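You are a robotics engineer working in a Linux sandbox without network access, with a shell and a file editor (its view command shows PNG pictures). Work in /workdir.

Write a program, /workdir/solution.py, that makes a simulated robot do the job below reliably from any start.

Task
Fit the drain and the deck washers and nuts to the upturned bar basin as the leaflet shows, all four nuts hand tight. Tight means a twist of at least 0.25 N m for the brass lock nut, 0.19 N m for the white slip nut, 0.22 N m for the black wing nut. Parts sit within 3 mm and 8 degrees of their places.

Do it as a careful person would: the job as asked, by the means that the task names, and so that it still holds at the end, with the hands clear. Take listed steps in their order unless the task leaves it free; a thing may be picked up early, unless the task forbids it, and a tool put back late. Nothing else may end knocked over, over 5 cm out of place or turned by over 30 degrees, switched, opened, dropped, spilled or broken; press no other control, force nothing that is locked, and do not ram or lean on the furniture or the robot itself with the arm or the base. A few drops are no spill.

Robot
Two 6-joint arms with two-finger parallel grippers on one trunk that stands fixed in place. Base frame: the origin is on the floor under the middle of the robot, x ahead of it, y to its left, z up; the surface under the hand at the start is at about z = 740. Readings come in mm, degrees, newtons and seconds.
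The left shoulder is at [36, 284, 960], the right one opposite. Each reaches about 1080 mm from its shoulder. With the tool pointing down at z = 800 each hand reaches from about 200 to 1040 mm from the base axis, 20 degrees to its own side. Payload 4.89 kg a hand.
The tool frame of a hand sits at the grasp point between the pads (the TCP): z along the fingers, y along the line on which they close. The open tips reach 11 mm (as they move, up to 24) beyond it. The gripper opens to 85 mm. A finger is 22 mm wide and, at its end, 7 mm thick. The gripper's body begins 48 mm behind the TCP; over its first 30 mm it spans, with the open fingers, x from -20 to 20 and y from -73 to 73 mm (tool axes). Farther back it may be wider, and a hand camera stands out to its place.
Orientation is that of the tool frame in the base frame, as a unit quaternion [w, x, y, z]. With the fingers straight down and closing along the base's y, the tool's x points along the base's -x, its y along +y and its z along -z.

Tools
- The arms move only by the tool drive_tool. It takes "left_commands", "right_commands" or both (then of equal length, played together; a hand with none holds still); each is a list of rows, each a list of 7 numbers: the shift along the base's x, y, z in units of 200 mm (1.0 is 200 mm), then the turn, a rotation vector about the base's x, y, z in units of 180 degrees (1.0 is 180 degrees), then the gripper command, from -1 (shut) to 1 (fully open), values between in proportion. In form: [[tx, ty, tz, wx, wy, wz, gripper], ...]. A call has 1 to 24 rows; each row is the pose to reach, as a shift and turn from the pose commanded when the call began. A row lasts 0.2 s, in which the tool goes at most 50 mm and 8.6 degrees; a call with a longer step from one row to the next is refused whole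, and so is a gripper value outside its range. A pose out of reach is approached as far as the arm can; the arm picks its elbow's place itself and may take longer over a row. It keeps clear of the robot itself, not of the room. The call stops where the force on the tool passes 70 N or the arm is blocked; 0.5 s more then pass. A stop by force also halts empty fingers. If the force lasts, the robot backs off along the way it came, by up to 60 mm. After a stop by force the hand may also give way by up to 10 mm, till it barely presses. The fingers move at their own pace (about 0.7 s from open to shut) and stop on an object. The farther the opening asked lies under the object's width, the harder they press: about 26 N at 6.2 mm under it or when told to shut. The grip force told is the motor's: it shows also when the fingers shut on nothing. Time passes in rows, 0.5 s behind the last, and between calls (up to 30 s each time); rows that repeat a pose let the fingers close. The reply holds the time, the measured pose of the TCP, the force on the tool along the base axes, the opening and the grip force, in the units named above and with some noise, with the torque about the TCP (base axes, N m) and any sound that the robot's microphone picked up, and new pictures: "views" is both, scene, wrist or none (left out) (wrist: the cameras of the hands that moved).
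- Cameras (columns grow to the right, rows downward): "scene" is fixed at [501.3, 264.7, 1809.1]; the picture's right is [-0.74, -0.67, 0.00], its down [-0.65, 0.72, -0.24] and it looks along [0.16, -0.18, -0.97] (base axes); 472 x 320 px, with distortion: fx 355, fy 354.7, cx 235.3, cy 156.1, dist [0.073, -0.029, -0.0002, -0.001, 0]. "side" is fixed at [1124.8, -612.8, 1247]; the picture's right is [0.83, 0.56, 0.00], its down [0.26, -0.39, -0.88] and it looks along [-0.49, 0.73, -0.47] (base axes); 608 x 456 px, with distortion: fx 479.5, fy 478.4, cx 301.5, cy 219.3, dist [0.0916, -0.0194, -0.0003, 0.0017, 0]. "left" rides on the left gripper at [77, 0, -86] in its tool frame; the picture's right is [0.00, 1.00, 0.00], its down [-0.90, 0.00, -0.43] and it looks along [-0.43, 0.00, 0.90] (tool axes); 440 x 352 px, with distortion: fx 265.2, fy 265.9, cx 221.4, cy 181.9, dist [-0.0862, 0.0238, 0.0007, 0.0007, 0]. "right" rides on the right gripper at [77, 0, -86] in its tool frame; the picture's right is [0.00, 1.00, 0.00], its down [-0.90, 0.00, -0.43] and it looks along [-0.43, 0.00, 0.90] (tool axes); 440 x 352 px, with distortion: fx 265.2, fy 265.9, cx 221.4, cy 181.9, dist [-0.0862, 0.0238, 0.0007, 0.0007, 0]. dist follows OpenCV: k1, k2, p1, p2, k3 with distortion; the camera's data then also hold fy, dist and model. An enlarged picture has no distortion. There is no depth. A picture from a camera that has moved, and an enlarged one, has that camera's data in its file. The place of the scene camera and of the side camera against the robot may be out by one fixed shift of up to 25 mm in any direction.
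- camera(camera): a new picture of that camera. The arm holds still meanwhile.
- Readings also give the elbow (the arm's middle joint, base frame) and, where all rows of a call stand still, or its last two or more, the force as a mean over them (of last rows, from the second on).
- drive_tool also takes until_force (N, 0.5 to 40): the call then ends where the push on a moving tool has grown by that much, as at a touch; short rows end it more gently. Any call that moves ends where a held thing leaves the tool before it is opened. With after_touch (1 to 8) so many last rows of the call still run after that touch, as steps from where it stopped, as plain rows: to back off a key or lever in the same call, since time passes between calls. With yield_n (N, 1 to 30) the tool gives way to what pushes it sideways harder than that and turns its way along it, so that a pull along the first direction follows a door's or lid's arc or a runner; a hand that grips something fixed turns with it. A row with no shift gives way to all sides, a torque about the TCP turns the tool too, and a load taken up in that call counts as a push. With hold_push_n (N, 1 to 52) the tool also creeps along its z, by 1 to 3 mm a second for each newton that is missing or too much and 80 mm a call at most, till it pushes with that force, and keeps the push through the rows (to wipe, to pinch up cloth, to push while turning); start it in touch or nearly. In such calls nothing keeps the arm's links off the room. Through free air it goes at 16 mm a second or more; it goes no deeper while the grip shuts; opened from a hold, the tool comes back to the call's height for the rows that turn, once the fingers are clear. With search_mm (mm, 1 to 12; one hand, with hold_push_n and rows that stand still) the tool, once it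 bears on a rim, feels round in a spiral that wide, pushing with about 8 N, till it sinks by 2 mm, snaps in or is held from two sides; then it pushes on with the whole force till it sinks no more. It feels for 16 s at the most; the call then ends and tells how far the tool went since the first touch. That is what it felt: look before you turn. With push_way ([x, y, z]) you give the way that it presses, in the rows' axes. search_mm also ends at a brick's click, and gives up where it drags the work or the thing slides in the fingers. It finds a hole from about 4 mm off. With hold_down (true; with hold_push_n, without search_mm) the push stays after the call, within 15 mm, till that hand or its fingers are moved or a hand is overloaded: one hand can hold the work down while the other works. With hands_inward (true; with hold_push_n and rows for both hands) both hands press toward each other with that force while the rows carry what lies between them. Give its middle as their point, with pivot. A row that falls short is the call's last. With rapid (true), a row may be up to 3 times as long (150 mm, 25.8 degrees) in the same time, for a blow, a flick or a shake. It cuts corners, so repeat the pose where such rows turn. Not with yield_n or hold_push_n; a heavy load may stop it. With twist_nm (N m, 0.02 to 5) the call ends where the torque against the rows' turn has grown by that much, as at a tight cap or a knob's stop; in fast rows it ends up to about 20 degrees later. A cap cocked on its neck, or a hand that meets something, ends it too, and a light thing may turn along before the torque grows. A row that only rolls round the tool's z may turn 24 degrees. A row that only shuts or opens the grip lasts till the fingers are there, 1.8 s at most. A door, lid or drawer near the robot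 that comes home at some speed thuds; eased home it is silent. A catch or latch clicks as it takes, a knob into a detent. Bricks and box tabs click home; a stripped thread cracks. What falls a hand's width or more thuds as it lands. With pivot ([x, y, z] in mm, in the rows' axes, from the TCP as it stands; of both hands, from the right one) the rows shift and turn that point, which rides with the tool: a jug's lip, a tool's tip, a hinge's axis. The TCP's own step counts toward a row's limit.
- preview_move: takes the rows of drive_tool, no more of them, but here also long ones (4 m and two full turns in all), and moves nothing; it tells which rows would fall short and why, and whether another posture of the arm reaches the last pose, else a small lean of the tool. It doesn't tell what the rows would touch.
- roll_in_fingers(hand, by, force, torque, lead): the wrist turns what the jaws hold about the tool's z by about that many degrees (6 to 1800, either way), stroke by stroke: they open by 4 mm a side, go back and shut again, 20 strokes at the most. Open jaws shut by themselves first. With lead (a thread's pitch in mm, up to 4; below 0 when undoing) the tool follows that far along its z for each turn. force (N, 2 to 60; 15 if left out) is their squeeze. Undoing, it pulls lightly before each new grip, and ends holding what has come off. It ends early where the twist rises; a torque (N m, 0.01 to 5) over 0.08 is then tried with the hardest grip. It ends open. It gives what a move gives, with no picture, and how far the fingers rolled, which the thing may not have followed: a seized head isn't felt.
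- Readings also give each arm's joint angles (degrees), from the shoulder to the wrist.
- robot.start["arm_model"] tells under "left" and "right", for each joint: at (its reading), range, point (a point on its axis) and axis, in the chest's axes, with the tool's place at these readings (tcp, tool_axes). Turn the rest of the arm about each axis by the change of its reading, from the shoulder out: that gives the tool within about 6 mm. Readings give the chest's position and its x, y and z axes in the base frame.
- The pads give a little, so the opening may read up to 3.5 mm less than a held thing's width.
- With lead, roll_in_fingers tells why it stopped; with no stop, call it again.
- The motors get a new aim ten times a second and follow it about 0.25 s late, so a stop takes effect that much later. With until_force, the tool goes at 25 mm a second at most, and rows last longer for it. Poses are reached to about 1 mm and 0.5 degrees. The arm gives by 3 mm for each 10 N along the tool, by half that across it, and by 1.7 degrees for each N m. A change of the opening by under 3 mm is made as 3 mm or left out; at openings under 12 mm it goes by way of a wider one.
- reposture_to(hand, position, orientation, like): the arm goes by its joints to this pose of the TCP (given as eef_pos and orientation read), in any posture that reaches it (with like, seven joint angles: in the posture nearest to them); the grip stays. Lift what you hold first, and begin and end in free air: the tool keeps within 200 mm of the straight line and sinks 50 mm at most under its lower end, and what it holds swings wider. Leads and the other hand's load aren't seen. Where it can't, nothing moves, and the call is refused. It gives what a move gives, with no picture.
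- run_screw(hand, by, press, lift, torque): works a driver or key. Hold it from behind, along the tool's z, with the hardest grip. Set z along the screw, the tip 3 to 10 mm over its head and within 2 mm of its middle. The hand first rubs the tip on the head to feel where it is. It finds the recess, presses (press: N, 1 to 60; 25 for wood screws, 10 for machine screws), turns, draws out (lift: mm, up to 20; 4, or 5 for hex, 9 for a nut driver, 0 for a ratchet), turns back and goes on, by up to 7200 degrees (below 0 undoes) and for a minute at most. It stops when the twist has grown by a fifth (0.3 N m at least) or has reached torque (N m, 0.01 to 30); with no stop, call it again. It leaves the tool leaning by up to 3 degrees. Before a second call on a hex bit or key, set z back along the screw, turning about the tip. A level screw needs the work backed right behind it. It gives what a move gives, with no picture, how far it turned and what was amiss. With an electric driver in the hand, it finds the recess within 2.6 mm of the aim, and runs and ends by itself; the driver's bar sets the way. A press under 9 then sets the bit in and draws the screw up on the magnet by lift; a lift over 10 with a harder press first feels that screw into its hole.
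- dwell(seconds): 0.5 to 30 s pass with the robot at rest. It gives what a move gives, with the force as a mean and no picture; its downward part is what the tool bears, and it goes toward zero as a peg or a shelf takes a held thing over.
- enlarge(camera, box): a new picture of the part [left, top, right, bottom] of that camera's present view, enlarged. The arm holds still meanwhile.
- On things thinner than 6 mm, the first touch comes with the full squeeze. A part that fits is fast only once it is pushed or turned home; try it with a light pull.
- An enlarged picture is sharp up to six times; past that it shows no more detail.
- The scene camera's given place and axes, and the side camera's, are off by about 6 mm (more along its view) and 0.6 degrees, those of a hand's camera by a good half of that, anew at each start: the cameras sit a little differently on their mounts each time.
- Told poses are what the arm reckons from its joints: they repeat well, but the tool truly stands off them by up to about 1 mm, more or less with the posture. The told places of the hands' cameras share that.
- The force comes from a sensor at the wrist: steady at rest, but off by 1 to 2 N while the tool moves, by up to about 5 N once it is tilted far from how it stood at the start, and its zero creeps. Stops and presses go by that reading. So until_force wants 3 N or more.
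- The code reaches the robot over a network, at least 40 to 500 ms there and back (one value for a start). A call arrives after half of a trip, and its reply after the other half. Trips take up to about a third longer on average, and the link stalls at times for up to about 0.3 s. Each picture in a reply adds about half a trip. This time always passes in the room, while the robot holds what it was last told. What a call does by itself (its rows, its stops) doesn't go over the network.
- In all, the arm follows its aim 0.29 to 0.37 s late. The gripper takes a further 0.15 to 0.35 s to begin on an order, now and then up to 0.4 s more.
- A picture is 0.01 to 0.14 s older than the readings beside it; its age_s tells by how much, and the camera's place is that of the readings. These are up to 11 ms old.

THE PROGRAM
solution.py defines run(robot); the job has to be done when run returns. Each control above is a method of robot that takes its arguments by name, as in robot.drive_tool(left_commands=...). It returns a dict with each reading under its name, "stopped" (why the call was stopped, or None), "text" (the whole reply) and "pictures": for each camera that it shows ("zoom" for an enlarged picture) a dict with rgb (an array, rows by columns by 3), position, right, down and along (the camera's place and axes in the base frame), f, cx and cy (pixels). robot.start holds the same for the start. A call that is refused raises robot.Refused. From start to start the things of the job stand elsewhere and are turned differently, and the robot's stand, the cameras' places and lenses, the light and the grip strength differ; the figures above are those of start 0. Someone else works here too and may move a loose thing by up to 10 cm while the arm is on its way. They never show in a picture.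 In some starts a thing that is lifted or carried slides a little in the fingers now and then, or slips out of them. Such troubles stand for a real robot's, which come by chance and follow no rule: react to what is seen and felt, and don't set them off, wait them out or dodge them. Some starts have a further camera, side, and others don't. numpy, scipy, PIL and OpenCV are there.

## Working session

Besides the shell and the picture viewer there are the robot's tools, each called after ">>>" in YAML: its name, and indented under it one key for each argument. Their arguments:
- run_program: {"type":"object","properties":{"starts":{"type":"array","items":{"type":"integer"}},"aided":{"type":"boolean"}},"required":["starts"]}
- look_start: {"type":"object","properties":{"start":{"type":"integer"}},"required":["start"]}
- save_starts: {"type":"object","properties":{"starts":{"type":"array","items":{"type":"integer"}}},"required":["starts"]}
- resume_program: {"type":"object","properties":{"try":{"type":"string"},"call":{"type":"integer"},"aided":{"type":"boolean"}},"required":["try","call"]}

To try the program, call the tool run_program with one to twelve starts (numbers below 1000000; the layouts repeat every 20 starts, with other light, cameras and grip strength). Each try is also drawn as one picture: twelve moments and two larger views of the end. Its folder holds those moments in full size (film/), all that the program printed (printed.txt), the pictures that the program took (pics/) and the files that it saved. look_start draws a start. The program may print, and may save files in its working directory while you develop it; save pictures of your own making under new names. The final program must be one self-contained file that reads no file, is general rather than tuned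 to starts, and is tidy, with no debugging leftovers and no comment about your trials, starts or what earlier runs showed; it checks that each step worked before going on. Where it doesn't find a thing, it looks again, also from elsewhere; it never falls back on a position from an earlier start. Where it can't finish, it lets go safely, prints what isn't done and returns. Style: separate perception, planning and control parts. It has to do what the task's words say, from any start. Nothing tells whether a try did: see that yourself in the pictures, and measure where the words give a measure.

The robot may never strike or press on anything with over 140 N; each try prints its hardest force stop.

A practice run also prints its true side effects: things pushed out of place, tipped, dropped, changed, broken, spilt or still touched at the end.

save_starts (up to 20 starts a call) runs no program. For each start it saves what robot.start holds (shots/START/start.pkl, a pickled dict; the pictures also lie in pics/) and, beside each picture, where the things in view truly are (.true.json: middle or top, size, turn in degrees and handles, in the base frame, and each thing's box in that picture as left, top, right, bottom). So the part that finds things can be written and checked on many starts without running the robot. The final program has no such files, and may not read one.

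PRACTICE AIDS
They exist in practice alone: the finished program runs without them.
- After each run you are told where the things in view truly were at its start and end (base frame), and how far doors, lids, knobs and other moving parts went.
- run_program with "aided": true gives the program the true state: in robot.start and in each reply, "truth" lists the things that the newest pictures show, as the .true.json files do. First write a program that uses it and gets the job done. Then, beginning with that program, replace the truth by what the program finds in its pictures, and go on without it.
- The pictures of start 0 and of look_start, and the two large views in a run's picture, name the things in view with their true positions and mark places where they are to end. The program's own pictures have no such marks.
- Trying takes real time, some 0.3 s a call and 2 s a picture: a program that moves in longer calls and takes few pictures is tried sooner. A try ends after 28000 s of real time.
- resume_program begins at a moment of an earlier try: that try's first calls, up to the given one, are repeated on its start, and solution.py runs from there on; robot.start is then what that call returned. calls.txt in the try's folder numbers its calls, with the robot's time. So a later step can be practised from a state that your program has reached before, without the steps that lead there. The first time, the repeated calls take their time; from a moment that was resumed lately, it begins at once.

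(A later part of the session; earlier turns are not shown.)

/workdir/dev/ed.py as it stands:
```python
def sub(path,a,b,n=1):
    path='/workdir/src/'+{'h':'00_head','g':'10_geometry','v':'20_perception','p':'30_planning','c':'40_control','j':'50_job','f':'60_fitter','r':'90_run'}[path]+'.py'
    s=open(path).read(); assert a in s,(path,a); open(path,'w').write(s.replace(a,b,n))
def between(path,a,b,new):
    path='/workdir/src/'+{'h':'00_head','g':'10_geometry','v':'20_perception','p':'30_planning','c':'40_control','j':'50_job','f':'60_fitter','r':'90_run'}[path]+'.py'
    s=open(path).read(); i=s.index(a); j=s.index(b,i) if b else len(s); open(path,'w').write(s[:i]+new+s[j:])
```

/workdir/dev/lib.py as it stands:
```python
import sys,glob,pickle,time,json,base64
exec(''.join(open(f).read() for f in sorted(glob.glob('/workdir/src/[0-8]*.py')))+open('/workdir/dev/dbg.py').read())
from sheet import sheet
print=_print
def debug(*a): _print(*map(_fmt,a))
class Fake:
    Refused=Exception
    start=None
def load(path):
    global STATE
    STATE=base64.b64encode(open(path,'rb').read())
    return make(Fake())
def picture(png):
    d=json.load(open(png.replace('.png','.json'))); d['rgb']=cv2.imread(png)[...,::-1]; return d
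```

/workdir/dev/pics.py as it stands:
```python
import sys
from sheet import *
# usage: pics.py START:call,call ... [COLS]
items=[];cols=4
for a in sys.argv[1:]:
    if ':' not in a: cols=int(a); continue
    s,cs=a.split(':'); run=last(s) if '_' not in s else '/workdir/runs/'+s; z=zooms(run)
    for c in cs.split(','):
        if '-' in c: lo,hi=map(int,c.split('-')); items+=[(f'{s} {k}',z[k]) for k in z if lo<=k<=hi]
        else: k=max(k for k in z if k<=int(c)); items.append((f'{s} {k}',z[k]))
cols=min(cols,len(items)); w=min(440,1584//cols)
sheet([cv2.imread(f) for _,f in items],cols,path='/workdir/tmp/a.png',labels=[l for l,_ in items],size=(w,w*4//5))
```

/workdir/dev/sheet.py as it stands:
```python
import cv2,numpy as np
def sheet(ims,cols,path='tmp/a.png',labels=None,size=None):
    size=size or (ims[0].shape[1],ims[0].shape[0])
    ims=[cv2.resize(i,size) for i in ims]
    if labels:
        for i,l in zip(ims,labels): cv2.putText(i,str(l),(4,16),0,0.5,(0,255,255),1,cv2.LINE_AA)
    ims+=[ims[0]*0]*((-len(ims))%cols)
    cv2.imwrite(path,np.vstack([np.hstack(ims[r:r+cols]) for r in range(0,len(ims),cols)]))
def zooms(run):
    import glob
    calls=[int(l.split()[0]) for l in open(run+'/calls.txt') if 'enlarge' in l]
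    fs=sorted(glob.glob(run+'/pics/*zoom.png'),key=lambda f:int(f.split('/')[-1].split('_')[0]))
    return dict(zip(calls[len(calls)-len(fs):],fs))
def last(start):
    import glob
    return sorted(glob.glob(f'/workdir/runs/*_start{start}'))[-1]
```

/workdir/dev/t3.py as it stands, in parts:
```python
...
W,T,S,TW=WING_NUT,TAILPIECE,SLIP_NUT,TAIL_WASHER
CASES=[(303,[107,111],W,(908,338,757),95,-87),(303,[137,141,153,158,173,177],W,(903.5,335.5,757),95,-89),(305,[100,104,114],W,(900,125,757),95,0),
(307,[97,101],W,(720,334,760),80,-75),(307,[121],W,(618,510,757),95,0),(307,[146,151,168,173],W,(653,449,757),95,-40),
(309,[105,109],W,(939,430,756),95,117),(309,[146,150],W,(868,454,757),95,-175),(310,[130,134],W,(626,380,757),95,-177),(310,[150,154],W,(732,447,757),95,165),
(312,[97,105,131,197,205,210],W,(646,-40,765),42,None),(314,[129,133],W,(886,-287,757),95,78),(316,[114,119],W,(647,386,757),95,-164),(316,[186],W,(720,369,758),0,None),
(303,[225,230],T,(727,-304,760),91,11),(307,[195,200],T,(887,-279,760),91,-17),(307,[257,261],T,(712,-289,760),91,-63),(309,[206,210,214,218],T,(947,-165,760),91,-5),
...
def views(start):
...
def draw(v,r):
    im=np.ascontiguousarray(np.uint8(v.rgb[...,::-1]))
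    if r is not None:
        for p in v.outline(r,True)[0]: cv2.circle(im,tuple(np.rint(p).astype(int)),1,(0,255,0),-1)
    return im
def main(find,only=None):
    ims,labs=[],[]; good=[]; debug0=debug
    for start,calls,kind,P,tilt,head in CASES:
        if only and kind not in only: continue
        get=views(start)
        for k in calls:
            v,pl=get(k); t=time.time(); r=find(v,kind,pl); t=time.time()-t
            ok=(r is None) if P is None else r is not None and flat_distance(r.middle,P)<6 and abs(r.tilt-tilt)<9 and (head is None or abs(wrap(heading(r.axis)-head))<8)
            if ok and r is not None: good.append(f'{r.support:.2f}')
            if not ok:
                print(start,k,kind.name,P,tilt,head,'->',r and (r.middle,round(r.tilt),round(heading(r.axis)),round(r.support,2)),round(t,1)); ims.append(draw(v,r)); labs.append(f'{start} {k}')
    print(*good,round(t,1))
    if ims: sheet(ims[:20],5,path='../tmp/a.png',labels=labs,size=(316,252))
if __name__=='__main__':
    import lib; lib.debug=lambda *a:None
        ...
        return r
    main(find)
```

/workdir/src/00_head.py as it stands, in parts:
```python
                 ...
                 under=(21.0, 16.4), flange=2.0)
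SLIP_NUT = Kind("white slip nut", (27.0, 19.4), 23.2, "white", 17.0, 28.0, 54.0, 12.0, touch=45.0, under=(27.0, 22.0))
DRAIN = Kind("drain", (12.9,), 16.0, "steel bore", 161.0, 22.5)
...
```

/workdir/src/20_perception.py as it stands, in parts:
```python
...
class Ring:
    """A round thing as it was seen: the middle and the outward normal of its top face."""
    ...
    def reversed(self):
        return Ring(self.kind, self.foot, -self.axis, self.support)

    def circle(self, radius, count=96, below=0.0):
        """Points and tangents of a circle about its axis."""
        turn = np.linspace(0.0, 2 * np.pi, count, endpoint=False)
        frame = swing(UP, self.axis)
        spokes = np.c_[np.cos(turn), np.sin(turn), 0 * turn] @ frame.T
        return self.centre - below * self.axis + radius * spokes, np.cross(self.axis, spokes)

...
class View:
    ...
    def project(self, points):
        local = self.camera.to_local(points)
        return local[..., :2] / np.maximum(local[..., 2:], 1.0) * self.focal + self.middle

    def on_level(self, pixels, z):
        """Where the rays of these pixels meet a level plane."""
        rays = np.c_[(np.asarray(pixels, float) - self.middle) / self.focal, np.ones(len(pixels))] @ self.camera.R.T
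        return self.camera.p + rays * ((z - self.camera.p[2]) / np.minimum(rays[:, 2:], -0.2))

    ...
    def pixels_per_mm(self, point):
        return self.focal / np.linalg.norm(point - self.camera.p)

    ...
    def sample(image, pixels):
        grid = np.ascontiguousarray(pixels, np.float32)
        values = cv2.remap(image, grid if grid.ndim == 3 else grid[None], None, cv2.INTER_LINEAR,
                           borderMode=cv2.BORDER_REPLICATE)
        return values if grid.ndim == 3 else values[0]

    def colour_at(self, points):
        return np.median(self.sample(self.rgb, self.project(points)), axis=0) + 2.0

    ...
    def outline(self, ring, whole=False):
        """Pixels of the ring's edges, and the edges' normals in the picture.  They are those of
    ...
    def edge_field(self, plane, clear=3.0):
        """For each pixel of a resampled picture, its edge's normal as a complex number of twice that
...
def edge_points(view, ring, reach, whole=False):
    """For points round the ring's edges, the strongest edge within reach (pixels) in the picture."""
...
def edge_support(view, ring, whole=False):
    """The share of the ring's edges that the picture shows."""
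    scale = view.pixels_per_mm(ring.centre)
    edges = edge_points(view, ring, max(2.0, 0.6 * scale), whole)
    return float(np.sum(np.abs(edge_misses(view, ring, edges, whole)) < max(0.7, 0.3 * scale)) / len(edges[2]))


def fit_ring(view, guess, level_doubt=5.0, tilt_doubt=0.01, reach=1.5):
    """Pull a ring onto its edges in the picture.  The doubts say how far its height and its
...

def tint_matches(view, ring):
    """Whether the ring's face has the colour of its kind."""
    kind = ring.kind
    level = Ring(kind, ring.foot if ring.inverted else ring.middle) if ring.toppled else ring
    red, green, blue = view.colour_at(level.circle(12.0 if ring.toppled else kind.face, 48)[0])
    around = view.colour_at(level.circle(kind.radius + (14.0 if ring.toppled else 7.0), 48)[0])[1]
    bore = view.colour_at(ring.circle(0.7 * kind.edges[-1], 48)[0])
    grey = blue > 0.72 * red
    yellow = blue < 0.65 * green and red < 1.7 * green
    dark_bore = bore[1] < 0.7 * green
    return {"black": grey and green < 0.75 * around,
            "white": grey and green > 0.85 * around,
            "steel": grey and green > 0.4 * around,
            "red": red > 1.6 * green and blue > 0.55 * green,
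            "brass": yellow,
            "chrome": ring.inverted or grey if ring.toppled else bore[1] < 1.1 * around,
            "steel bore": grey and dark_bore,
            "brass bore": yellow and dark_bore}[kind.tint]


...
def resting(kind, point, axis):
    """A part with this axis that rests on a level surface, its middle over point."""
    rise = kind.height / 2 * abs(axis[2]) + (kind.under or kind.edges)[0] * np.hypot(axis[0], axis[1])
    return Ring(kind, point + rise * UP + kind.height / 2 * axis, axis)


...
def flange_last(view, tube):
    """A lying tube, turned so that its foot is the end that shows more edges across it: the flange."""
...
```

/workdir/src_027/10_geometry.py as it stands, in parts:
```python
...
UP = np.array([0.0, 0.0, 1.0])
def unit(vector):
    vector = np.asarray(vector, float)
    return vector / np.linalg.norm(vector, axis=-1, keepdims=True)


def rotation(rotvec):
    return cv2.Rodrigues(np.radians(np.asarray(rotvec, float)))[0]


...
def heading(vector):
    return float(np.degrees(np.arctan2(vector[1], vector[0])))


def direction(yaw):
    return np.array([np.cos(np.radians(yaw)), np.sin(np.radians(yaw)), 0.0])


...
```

```bash
cd /workdir/dev && cat > t5.py <<'E'
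from t4 import *
ims=[]
for start,k,P,tilt,head in [(307,146,(653,449,757),95,-40),(307,151,(653,449,757),95,-40),(307,97,(720,334,760),80,-75),(307,101,(720,334,760),80,-75),(303,111,(908,338,757),95,-87),(309,105,(939,430,756),95,117),(312,97,(646,-40,765),42,0),(312,131,(646,-40,765),42,0)]:
    v,pl=views(start)(k); ax=rotation(tilt*direction(head+90))@UP
    r=Ring(W,np.array(P,float)+18*ax,ax); ims.append(draw(v,r))
    f=fit_ring(v,r,5.,6.,reach=2.); print(start,k,pl,v.grain,v.pixels_per_mm(r.centre),edge_support(v,r,True),f.middle,f.tilt,heading(f.axis),edge_support(v,f,True),tint_matches(v,f))
sheet(ims,4,path='../tmp/a.png',size=(396,316))
E
python3 t5.py
```

```text
307 146 [626.  444.9 740. ] 0.04327065125107765 2.9061648143128576 0.09523809523809523 [651.2 447.9 759.3] 94.67686585728002 -37.25453796704314 0.32142857142857145 True
307 151 [645.6 444.6 740. ] 0.034757550805807114 2.956555247396647 0.20238095238095238 [653.2 449.5 759.4] 94.31003935276263 -36.56686456000873 0.3630952380952381 True
307 97 [722.6 330.9 740. ] 0.043275102972984314 3.0835092267543125 0.10119047619047619 [719.3 333.4 759.9] 79.95992073696812 -74.06349740078991 0.7023809523809523 True
307 101 [719.  333.3 740. ] 0.0414210706949234 3.0613015838067263 0.06547619047619048 [719.8 333.4 759.3] 80.35878068707954 -74.097561057335 0.6904761904761905 True
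303 111 [907.7 336.8 740. ] 0.04710909724235535 2.959103064314612 0.09523809523809523 [906.9 336.6 757.3] 95.22721412223673 -86.70807619582364 0.7857142857142857 True
309 105 [941.9 425.1 740. ] 0.025440804660320282 2.9374957235617685 0.3630952380952381 [939.3 430.5 755.5] 94.37090519338528 116.72058491481539 0.6369047619047619 True
312 97 [663.8 -36.2 740. ] 0.06435922533273697 3.3077067522442354 0.17777777777777778 [644.4 -39.4 772.6] 46.69309363685553 -1.4343666163579702 0.26944444444444443 True
312 131 [654. -23. 748.] 0.06444266438484192 3.1487917487566297 0.15 [645.  -39.3 765.1] 47.27918064617393 -0.6370264806566598 0.2916666666666667 True
```

View /workdir/tmp/a.png

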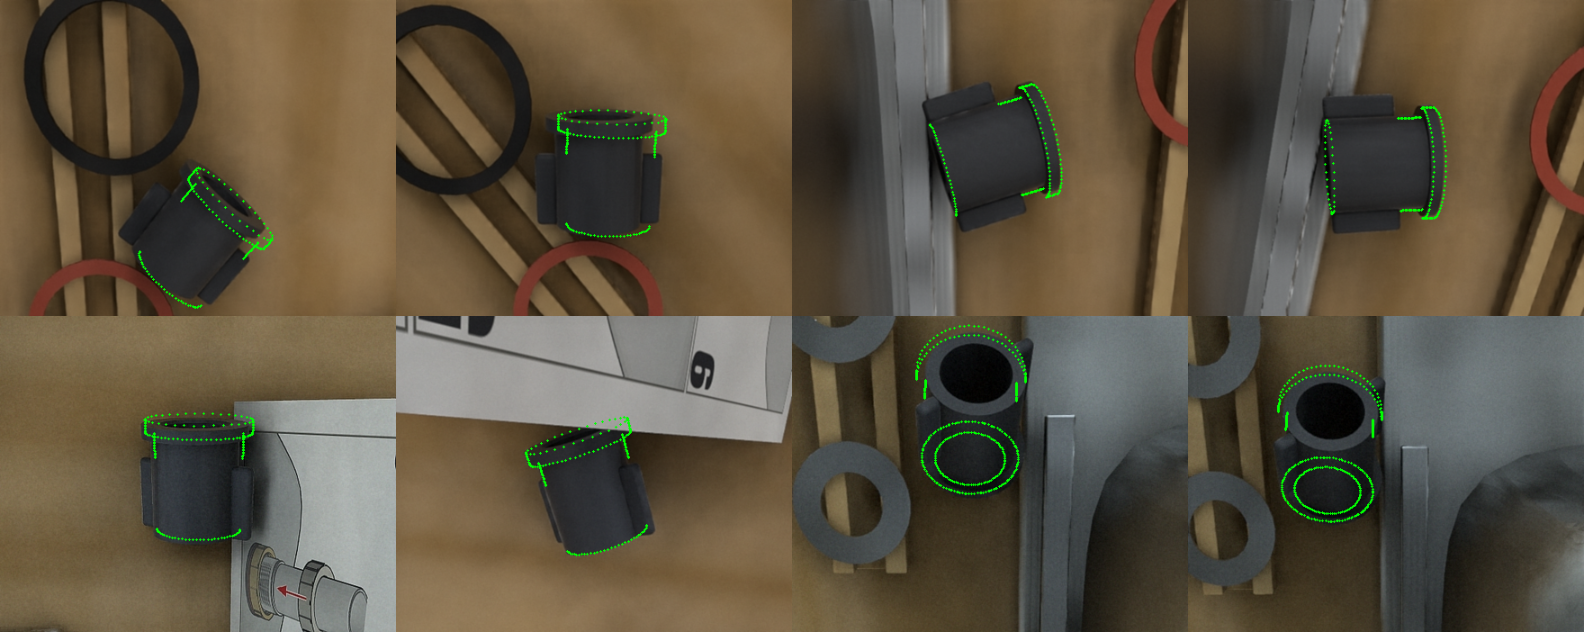

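```bash
cd /workdir/dev && cat > t4.py <<'E'
from t3 import *
import lib,sys
lib.debug=lambda *a:None
def poses(kind,point,fine):
    step=np.degrees(fine/max(kind.height/2,kind.radius/2))
    tilts=[0,13,26,39,52] + ([68,81,95] if kind.wings else [84,91] if kind.topples else []) +([179.] if kind.under else [])
    out=[]
    for tilt in tilts:
        n=max(1,int(360*np.sin(np.radians(tilt))/(step if tilt>60 else 13.)))
        out+=[resting(kind,point,rotation(tilt*direction(yaw))@UP) for yaw in np.arange(n)*360/n]
    return out
def tint(view,ring):
    if ring.inverted: return tint_matches(view,ring.reversed()) or ring.kind is T
    return tint_matches(view,ring)
def match(view, guesses, span, res, clear, top, fill):
    shrink = min(1.0, res / view.pixels_per_mm(guesses[0].middle))
    reach = int(span * shrink * view.pixels_per_mm(guesses[0].middle))
    plane = cv2.resize(view.rgb, None, fx=shrink, fy=shrink, interpolation=cv2.INTER_AREA)
    windows = sliding_window_view(np.pad(view.edge_field(plane,clear), 2 * reach), (2 * reach + 1,) * 2)
    kind=guesses[0].kind
    greyness=(plane[...,2]+4)/(plane[...,0]+4)
    like=np.clip((greyness-0.6)/0.2,0,1)*np.clip(2.2-plane[...,1]/np.median(plane[...,1])*1.2,0,1)
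    likes=sliding_window_view(np.pad(np.float32(like), 2 * reach), (2 * reach + 1,) * 2)
    peaks = []
    for guess in guesses:
        pixels, normals = view.outline(guess, whole=True)
        def at(pixels): return tuple(np.clip(np.rint((pixels + 0.5) * shrink - 0.5) + reach, 0, np.array(windows.shape[1::-1]) - 1).astype(int).T[::-1])
        score = np.tensordot(np.complex64((normals @ [1, -1j]) ** 2), windows[at(pixels)], 1).real / len(pixels)
        if kind.wings and fill:
            skin=np.vstack([guess.circle(r,12,b)[0] for r,b in ((13.5,1.5),(13.5,18),(16.5,34))])
            score=score*likes[at(view.project(skin))].mean(axis=0)**fill
        shift = (np.array(np.unravel_index(np.argmax(score), score.shape)[::-1]) - reach) / shrink
        middle = view.on_level([view.project(guess.middle) + shift], guess.middle[2])[0]
        peaks.append(Ring(guess.kind, guess.centre + middle - guess.middle, guess.axis, score.max()))
    rings = []
    for peak in [p for p in sorted(peaks, key=lambda ring: -ring.support) if tint(view,p)][:top]:
        ring = fit_ring(view, peak, 5.0, 6.0, reach=2.0)
        ring.support = edge_support(view, ring, whole=True)
        if V: print('  ',peak.middle,round(peak.tilt),round(heading(peak.axis)),round(peak.support,2),'->',ring.middle,round(ring.tilt),round(heading(ring.axis)),round(ring.support,2))
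        rings.append(ring)
    return max((ring for ring in rings if tint(view, ring)), key=lambda ring: ring.support, default=None)
V=False
if __name__=='__main__':
    fine,res,clear,top,fill=map(float,sys.argv[1:6])
    def find(v,kind,pl):
        r=match(v,poses(kind,pl+1*UP,fine),35.,res,clear,int(top),fill)
        if r is not None and kind is T and r.toppled and not r.inverted: r=flange_last(v,r)
        return r
    if len(sys.argv)>6:
        V=True
        for s,k in [(303,111),(309,105),(312,97)]:
            v,pl=views(s)(k); print(s,k); find(v,W,pl)
    else: main(find,[W,S,TW])
E
sed -i 's/(307,\[121\],W,(618,510,757),95,0)/(307,[121],W,(621,510,757),95,180)/; s/(307,\[146,151,168,173\],W,(653,449,757),95,-40)/(307,[146,151],W,(651,447,757),95,-39),(307,[168,173],W,(653,449,757),95,-40)/; s/(646,-40,765),42,None/(646,-40,765),42,180/' t3.py
export OMP_NUM_THREADS=1; python3 t4.py 2.5 1.0 10 6 0 v; rm ../tmp/o_*; for p in "2.5 1.0 10 10 2" "2.5 1.0 4 10 4"; do (echo "== $p"; python3 t4.py $p | sed 's/array//; s/black //; s/chrome //' | cut -c1-420) > ../tmp/o_${p// /_}.txt & done; wait; cat ../tmp/o_*.txt
```

```text
303 111
   [909.6 335.2 764.4] 68 -178 0.4 -> [910.3 335.3 764.3] 69 -179 0.27
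   [911.7 331.8 764.4] 68 -160 0.39 -> [910.9 332.3 761.3] 69 -164 0.34
   [909.8 332.5 764.4] 68 -169 0.39 -> [910.4 333.  769.5] 72 -169 0.38
   [910.6 334.3 764.4] 68 68 0.38 -> [910.1 333.6 760. ] 70 72 0.31
   [911.5 336.1 761.6] 81 180 0.37 -> [911.6 335.8 760.6] 86 180 0.44
   [909.5 337.8 764.4] 68 173 0.37 -> [910.2 336.6 763.7] 70 176 0.36
309 105
   [937.3 429.7 761.6] 81 -65 0.53 -> [938.4 430.6 765.3] 82 -66 0.45
   [937.8 427.  764.4] 68 -72 0.53 -> [938.2 428.  762.9] 70 -70 0.34
   [936.7 427.8 761.6] 81 -74 0.51 -> [937.6 427.9 764.4] 83 -73 0.24
   [941.8 426.  764.4] 68 -64 0.49 -> [941.3 425.8 766.7] 72 -64 0.45
   [939.8 431.9 761.6] 81 115 0.49 -> [939.6 430.9 760.5] 86 114 0.35
   [940.  431.  761.6] 81 -57 0.47 -> [939.  431.  762.6] 80 -63 0.39
312 97
   [643.9 -35.2 764.4] 68 7 0.35 -> [644.1 -36.  764.7] 63 1 0.24
   [656.9 -43.5 760.5] 95 -82 0.31 -> [657.9 -43.8 757.2] 91 -81 0.24
   [645.5 -36.9 764.4] 68 -169 0.31 -> [645.1 -37.1 763.8] 69 -166 0.25
   [644.7 -37.8 764.4] 68 -11 0.31 -> [644.3 -37.5 759.6] 60 -9 0.32
   [639.7 -47.5 761.6] 81 -90 0.31 -> [639.7 -46.9 754.2] 82 -90 0.34
   [647.9 -38.7 764.4] 68 173 0.3 -> [647.6 -38.9 760.2] 64 171 0.32
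== 2.5 1.0 10 10 2
303 111 wing nut (908, 338, 757) 95 -87 -> (([911.6, 335.8, 760.6]), 86, 180, 0.44) 0.8
303 137 wing nut (903.5, 335.5, 757) 95 -89 -> (([914.7, 331.7, 759.7]), 69, -11, 0.29) 0.8
307 146 wing nut (651, 447, 757) 95 -39 -> (([647.5, 444.3, 763.4]), 84, -124, 0.34) 0.7
307 168 wing nut (653, 449, 757) 95 -40 -> (([653.3, 448.5, 755.8]), 75, 144, 0.45) 0.7
312 97 wing nut (646, -40, 765) 42 180 -> (([644.6, -36.5, 759. ]), 61, -177, 0.36) 0.8
312 105 wing nut (646, -40, 765) 42 180 -> (([644.6, -37.8, 758.9]), 63, -169, 0.34) 0.8
312 131 wing nut (646, -40, 765) 42 180 -> (([646.3, -37.3, 775. ]), 72, 5, 0.3) 0.8
312 197 wing nut (646, -40, 765) 42 180 -> (([646.5, -39.2, 765.7]), 65, 172, 0.36) 0.8
312 205 wing nut (646, -40, 765) 42 180 -> (([647.6, -39.4, 764. ]), 68, 176, 0.38) 0.8
312 210 wing nut (646, -40, 765) 42 180 -> (([645.1, -39. , 759.8]), 68, 173, 0.41) 0.8
314 478 white slip nut (770, -468, 748) 180 None -> (([ 769.6, -469.1,  750.8]), 4, 49, 0.71) 0.3
314 504 white slip nut (770, -468, 748) 180 None -> (([ 769.3, -469.7,  751.9]), 7, 42, 0.6) 0.3
0.75 0.82 0.68 0.81 0.69 0.79 0.80 0.80 0.75 0.70 0.68 0.64 0.77 0.71 0.62 0.61 0.73 0.69 0.85 0.74 0.82 0.68 0.79 0.65 0.77 0.79 0.60 0.94 0.93 0.5
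== 2.5 1.0 4 10 4
303 137 wing nut (903.5, 335.5, 757) 95 -89 -> (([914.7, 331.7, 759.7]), 69, -11, 0.29) 0.8
307 146 wing nut (651, 447, 757) 95 -39 -> (([650.5, 442.7, 768.8]), 11, -154, 0.28) 0.8
307 168 wing nut (653, 449, 757) 95 -40 -> (([649.1, 445.3, 760.1]), 93, 142, 0.36) 0.7
312 97 wing nut (646, -40, 765) 42 180 -> (([646.3, -39. , 757.9]), 77, 172, 0.38) 0.9
312 105 wing nut (646, -40, 765) 42 180 -> (([646. , -39.2, 763.1]), 62, 171, 0.39) 0.9
312 131 wing nut (646, -40, 765) 42 180 -> (([645.3, -39.3, 769.5]), 66, 175, 0.39) 0.9
312 197 wing nut (646, -40, 765) 42 180 -> (([644.7, -40.6, 765.6]), 68, 179, 0.4) 0.8
312 205 wing nut (646, -40, 765) 42 180 -> (([647.6, -39.4, 763.9]), 68, 176, 0.38) 0.8
312 210 wing nut (646, -40, 765) 42 180 -> (([645.4, -38.6, 760.2]), 67, 172, 0.4) 0.8
314 478 white slip nut (770, -468, 748) 180 None -> (([ 769.6, -469.1,  750.8]), 4, 49, 0.71) 0.3
314 504 white slip nut (770, -468, 748) 180 None -> (([ 769.3, -469.7,  751.9]), 7, 42, 0.6) 0.3
0.75 0.79 0.82 0.68 0.81 0.70 0.79 0.80 0.79 0.75 0.70 0.68 0.64 0.77 0.71 0.62 0.61 0.73 0.68 0.84 0.74 0.82 0.67 0.79 0.65 0.77 0.79 0.65 0.94 0.93 0.5
```

```bash
cd /workdir/dev && sed -i 's/for start,k,P,tilt,head in \[.*/for start,k,P,tilt,head in [(307,146,(651,447,757),95,-39),(307,168,(653,449,757),95,-40),(312,97,(646,-40,765),42,178),(312,131,(646,-40,765),42,178)]:/; s/ims.append(draw(v,r))/ims.append(draw(v,fit_ring(v,r,5.,6.,reach=2.)))/' t5.py && python3 t5.py; python3 - <<'E'
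from t4 import *
for s,k,P in [(314,478,(770,-468,740)),(314,504,(770,-468,740))]:
    v,pl=views(s)(k)
    r=resting(S,np.array(P,float),rotation([179,0,0])@UP)
    for rad in (21,21.5,22,22.5,23):
        object.__setattr__(S,'under',(27.,rad)); f=fit_ring(v,r,1.,1.,reach=1.5); print(rad,f.middle,f.support)
E
```

```text
307 146 [626.  444.9 740. ] 0.04327065125107765 2.9106936530702994 0.24404761904761904 [649.9 446.1 756.6] 95.39820924372262 -38.79994862979647 0.8035714285714286 True
307 168 [625.3 452.8 740. ] 0.041118357330560684 2.900960965307154 0.07738095238095238 [652.2 449.1 756.7] 95.31559927139858 -39.92809660616487 0.7857142857142857 True
312 97 [663.8 -36.2 740. ] 0.06435922533273697 3.3139118296459715 0.275 [645.9 -38.9 764. ] 41.708211600255105 174.87978162379753 0.7916666666666666 False
312 131 [654. -23. 748.] 0.06444266438484192 3.167759958091274 0.2361111111111111 [645.8 -39.3 764.3] 42.01476494138578 174.43820082405708 0.8694444444444445 False
21 [ 769.9 -468.9  749.4] 0.453125
21.5 [ 769.8 -468.9  749.6] 0.7864583333333334
22 [ 770.  -468.9  748.9] 0.5833333333333334
22.5 [ 769.9 -468.8  748.9] 0.4739583333333333
23 [ 769.9 -468.9  749.1] 0.5052083333333334
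21 [ 769.7 -469.3  749.4] 0.4583333333333333
21.5 [ 769.7 -469.3  749.9] 0.8645833333333334
22 [ 769.8 -469.2  749. ] 0.4947916666666667
22.5 [ 769.9 -469.2  748.9] 0.4427083333333333
23 [ 770.1 -467.9  748.9] 0.16666666666666666
```

View /workdir/tmp/a.png

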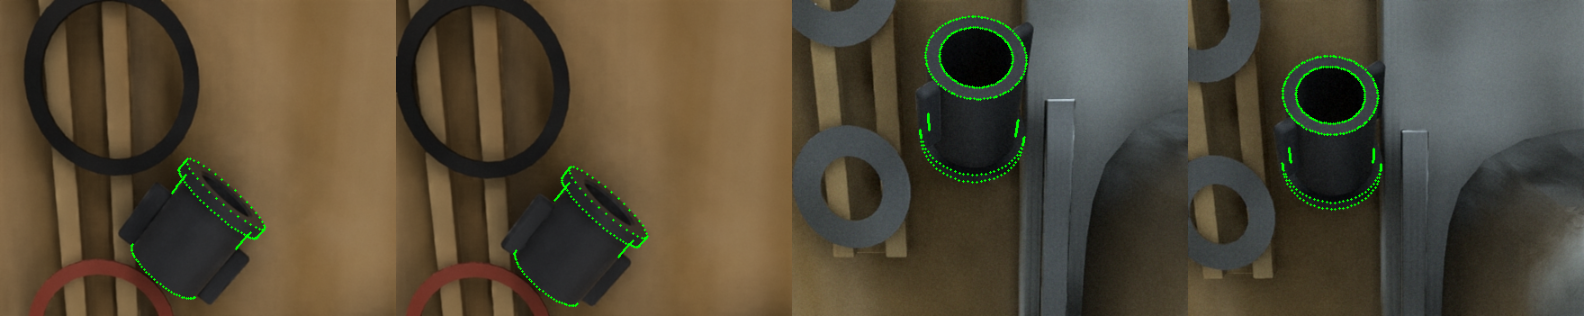

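```bash
cd /workdir/dev && python3 - <<'E'
from ed import *
sub('h','under=(27.0, 22.0)','under=(27.0, 21.5)')
between('v','def tint_matches','    bore = ','''def tint_matches(view, ring):
    """Whether the ring's face has the colour of its kind; for one that lies or leans far over, its side."""
    kind = ring.kind
    aslant = 20.0 < ring.tilt < 160.0 and kind.topples
    face = Ring(kind, ring.middle) if aslant else ring.reversed() if ring.inverted else ring
    red, green, blue = view.colour_at(face.circle(12.0 if aslant else kind.face, 48)[0])
    around = view.colour_at(face.circle(kind.radius + (14.0 if aslant else 7.0), 48)[0])[1]
''')
E
python3 - <<'E'
s=open('t4.py').read()
s=s.replace("    if ring.inverted: return tint_matches(view,ring.reversed()) or ring.kind is T\n","")
s=s.replace("        if r is not None and kind is T and","""        if r is not None and r.support<0.65:
            r2=match(v,poses(kind,np.r_[r.middle[:2],pl[2]+1],fine),9.,1.5*res,clear,int(top),fill)
            if r2 is not None and r2.support>r.support: r=r2
        if r is not None and kind is T and""").replace("main(find,[W,S,TW])","main(find)")
open('t4.py','w').write(s)
E
export OMP_NUM_THREADS=1; rm ../tmp/o_*; for p in "2.5 1.0 4 12 0" "2.5 1.0 4 12 4"; do (echo "== $p"; python3 t4.py $p | sed 's/array//; s/black //; s/chrome //' | cut -c1-480) > ../tmp/o_${p// /_}.txt & done; wait; cat ../tmp/o_*.txt | grep -v "None 0 None"; grep -h "None 0 None" ../tmp/o_*.txt | awk '{print $(NF-1)}' | tr '\n' ' '
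```

```text
== 2.5 1.0 4 12 0
303 137 wing nut (903.5, 335.5, 757) 95 -89 -> (([913.2, 332.4, 766.7]), 96, 2, 0.41) 1.2
307 121 wing nut (621, 510, 757) 95 180 -> (([618.1, 510.4, 750.7]), 83, 1, 0.64) 1.0
310 436 tailpiece (667, -183, 773) 90 173 -> (([ 664.3, -184.7,  762. ]), 90, -7, 0.49) 1.3
0.75 0.79 0.82 0.68 0.81 0.69 0.79 0.80 0.79 0.75 0.70 0.71 0.80 0.77 0.79 0.70 0.61 0.61 0.73 0.69 0.84 0.76 0.82 0.65 0.77 0.81 0.84 0.83 0.81 0.87 0.79 0.65 0.77 0.76 0.67 0.45 0.51 0.56 0.55 0.50 0.53 0.55 0.51 0.47 0.52 0.47 0.55 0.52 0.45 0.46 0.46 0.53 0.45 0.49 0.92 0.40 0.51 0.49 0.43 0.91 0.89 0.94 0.93 0.4
== 2.5 1.0 4 12 4
303 137 wing nut (903.5, 335.5, 757) 95 -89 -> (([916.6, 331.5, 760.8]), 84, -178, 0.33) 1.2
310 436 tailpiece (667, -183, 773) 90 173 -> (([ 664.3, -184.7,  762. ]), 90, -7, 0.49) 1.2
0.75 0.79 0.82 0.68 0.81 0.70 0.79 0.80 0.79 0.75 0.70 0.68 0.64 0.80 0.77 0.79 0.71 0.62 0.63 0.73 0.68 0.84 0.74 0.82 0.67 0.79 0.81 0.84 0.83 0.81 0.86 0.79 0.65 0.77 0.79 0.65 0.45 0.51 0.56 0.55 0.50 0.53 0.55 0.51 0.47 0.52 0.47 0.55 0.52 0.45 0.46 0.46 0.53 0.45 0.49 0.92 0.40 0.51 0.49 0.43 0.91 0.89 0.94 0.93 0.3
0.32) 0.32) 0.23) 0.46) 0.36) 0.35) 0.33) 0.32) 0.31) 0.32) 0.32) 0.23) 0.46) 0.36) 0.35) 0.33) 0.32) 0.31) 
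```

```bash
cd /workdir/dev && cat > t6.py <<'E'
from t4 import *
def groups(view,ring):
    scale = view.pixels_per_mm(ring.centre)
    found,normals,good = edge_points(view, ring, max(2.0, 0.6 * scale), True)
    hit=good&(np.abs(((view.outline(ring, True)[0] - found) * normals).sum(axis=1))<max(0.7,0.3*scale))
    return [round(hit[a:b].mean(),2) for a,b in ((0,36),(36,108),(108,138),(138,168))]
for start,calls,kind,P,tilt,head in CASES:
    if kind is not T: continue
    get=views(start); out=[]
    for k in calls:
        v,pl=get(k); r=match(v,poses(kind,pl+1*UP,2.5),35.,1.0,4,12,0)
        r2=match(v,poses(kind,np.r_[r.middle[:2],pl[2]+1],2.5),9.,1.5,4,12,0); r=max((r,r2),key=lambda r:r.support)
        if r.toppled and not r.inverted:
            along, across = np.meshgrid(np.arange(-35.0, 35.0, 2), np.arange(-14.0, 14.0, 1))
            g=v.sample(v.rgb,v.project(r.middle+12*UP+along[...,None]*r.axis+across[...,None]*unit(np.cross(UP,r.axis))))[...,1].mean(axis=1)
            out.append(f"{r.support:.2f} {[float(x) for x in groups(v,r)]} s{g.std()/g.mean():.2f}")
    print(start,P is not None,*out,sep=' | ')
E
python3 t6.py
```

```text
303 | True | 0.45 [0.61, 0.33, 0.17, 0.83] s0.54 | 0.51 [0.69, 0.38, 0.53, 0.57] s0.53
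307 | True | 0.56 [0.14, 0.58, 0.8, 0.77] s0.48 | 0.55 [0.53, 0.5, 0.33, 0.9] s0.46
307 | True | 0.50 [0.67, 0.28, 0.5, 0.83] s0.44 | 0.53 [0.78, 0.54, 0.07, 0.67] s0.45
309 | True | 0.55 [0.5, 0.29, 0.93, 0.87] s0.40 | 0.51 [0.61, 0.22, 0.9, 0.67] s0.40 | 0.47 [0.5, 0.22, 0.9, 0.6] s0.40 | 0.52 [0.58, 0.21, 0.87, 0.83] s0.40
310 | True | 0.47 [0.03, 0.33, 0.97, 0.83] s0.55 | 0.49 [0.08, 0.35, 0.9, 0.9] s0.55
310 | True | 0.55 [0.64, 0.47, 0.27, 0.9] s0.48 | 0.52 [0.75, 0.24, 0.6, 0.87] s0.44
312 | True | 0.45 [0.56, 0.28, 0.77, 0.4] s0.39 | 0.46 [0.69, 0.49, 0.23, 0.33] s0.40
312 | True | 0.46 [0.53, 0.42, 0.8, 0.13] s0.45 | 0.53 [0.42, 0.36, 0.73, 0.87] s0.48
314 | True | 0.45 [0.56, 0.38, 0.03, 0.9] s0.48 | 0.49 [0.47, 0.56, 0.87, 0.0] s0.50
314 | True
314 | True | 0.40 [0.5, 0.43, 0.3, 0.3] s0.47 | 0.51 [0.5, 0.6, 0.8, 0.03] s0.48
316 | True | 0.49 [0.44, 0.38, 0.47, 0.83] s0.51 | 0.43 [0.5, 0.36, 0.33, 0.6] s0.50
305 | False | 0.32 [0.06, 0.31, 0.97, 0.03] s0.06 | 0.32 [0.08, 0.33, 0.87, 0.0] s0.10 | 0.46 [0.25, 0.51, 0.13, 0.93] s0.03 | 0.36 [0.19, 0.32, 0.03, 1.0] s0.03 | 0.35 [0.11, 0.32, 0.07, 0.97] s0.03 | 0.33 [0.08, 0.33, 0.0, 0.93] s0.02 | 0.32 [0.06, 0.28, 1.0, 0.03] s0.02 | 0.31 [0.14, 0.26, 0.03, 0.9] s0.02
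```

```bash
cd /workdir && awk -F'[][ ]' '$2>=355 && $2<=396' runs/027_start303/log.txt | cut -c1-210; grep -n "tailpiece washer" runs/027_start303/log.txt | head -3 | cut -c1-250;  awk -F'[][ ]' '$2>=126 && $2<=134' runs/027_start307/log.txt | cut -c1-210; cd dev;  python3 pics.py 027_start303:362,368,385,391 027_start305:472,478,484,460 4
```

```text
[358 817s] confirm ((white tailpiece washer, 0.76), (steel deck washer, 0.54)) ((white tailpiece washer, [704.1 476.5 757.6], 15.13, 0.96), (steel deck washer, [714.  477.3 731.9], 11.87, 0.50), (white tailpiec
[359 817s] confirm ((chrome tailpiece, 0.60)) ((chrome tailpiece, [668.8 347.7 832. ], 0.25, 0.64), (chrome tailpiece, [663.8 354.  754.8], 177.92, 0.76))
[362 822s] confirm ((white tailpiece washer, 0.77), (steel deck washer, 0.53)) ((white tailpiece washer, [704.3 476.5 757.7], 14.12, 0.95), (steel deck washer, [714.5 477.4 731.2], 11.48, 0.48), (white tailpiec
[363 822s] confirm ((chrome tailpiece, 0.61)) ((chrome tailpiece, [668.6 347.3 832.9], 0.33, 0.66))
[367 840s] hover white tailpiece washer left 30.00 0.00 0.00 [704.3 476.5 757.7] ([699.8 477.  767.3], 17.03, 0.72)
[370 845s] down False -0.4 p [695.8 480.1 783.9] yaw 28.99 F [ 0.9 -0.7 -0.1] T (0.10, 0.13, 0.03) gap 44.10 
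[373 850s] TROUBLE the fingers missed the white tailpiece washer
[373 850s] STATE trouble373
[377 868s] confirm ((white tailpiece washer, 0.72), (steel deck washer, 0.47)) ((white tailpiece washer, [705.9 473.3 758.9], 18.31, 0.97), (white tailpiece washer, [705.6 473.  759.7], 29.05, 0.95))
[378 868s] confirm ((chrome tailpiece, 0.57)) ((chrome tailpiece, [668.4 347.4 833.5], 0.73, 0.66), (chrome tailpiece, [663.2 353.2 755.3], 177.98, 0.75))
[381 873s] confirm ((white tailpiece washer, 0.77), (steel deck washer, 0.47)) ((white tailpiece washer, [706.  473.2 759.4], 17.56, 0.97), (steel deck washer, [697.5 473.2 786.1], 5.20, 0.41), (white tailpiece
[382 873s] confirm ((chrome tailpiece, 0.59)) ((chrome tailpiece, [669.3 345.9 831.8], 0.09, 0.62), (chrome tailpiece, [664.6 351.6 754.6], 177.81, 0.72))
[386 892s] hover white tailpiece washer left 60.00 0.00 0.00 [706.  473.2 759.4] ([706.4 473.  759.7], 16.16, 0.98)
[389 897s] down False 0.4 p [701.4 474.2 777. ] yaw 59.40 F [ 1.  -1.  -0.7] T (0.15, 0.10, 0.06) gap 44.10 
[392 900s] held ([-0.9 -0.4  4.8], 5.74, 0.60) gap 31.50
[393 903s] TEXT heard: thud
[396 908s] TRUTH dropped white tailpiece washer row 4 (([763. 447. 746.], 0))
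6:[15 18s] confirm ((white tailpiece washer, 0.66), (steel deck washer, 0.53)) ((white tailpiece washer, [693.5 477.3 779.4], 1.62, 0.56), (steel deck washer, [721.1 478.4 725.8], 9.26, 0.43), (white tailpiece washer, [705.  476.6 760.4], 29.51, 0.88
13:[34 47s] confirm ((white tailpiece washer, 0.55)) ((white tailpiece washer, [704.4 472.9 769.5], 10.90, 0.62), (white tailpiece washer, [703.7 475.3 762.1], 29.09, 0.89))
88:[269 541s] confirm ((white tailpiece washer, 0.74), (steel deck washer, 0.50)) ((white tailpiece washer, [703.9 476.9 758.1], 18.86, 0.96), (white tailpiece washer, [703.4 476.5 759.3], 29.51, 0.95))
[127 230s] down False 0.0 p [618.8 495.4 784.1] yaw -269.35 F [-1.  -2.1  0.4] T (0.18, -0.05, -0.18) gap 57.60 
[130 239s] TEXT heard: thud
[130 239s] STOP stopped in row 20 (left hand): the held thing left the tool; the commanded pose is now the measured one 21.60 85.20
[131 241s] TROUBLE the black wing nut slipped out of the left hand
[131 241s] STATE trouble131
[132 248s] STOP stopped in row 1 (left hand): the held thing left the tool; the commanded pose is now the measured one 21.60 85.20
[132 248s] TROUBLE the left arm fell short of its pose
[132 248s] STATE trouble132
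```

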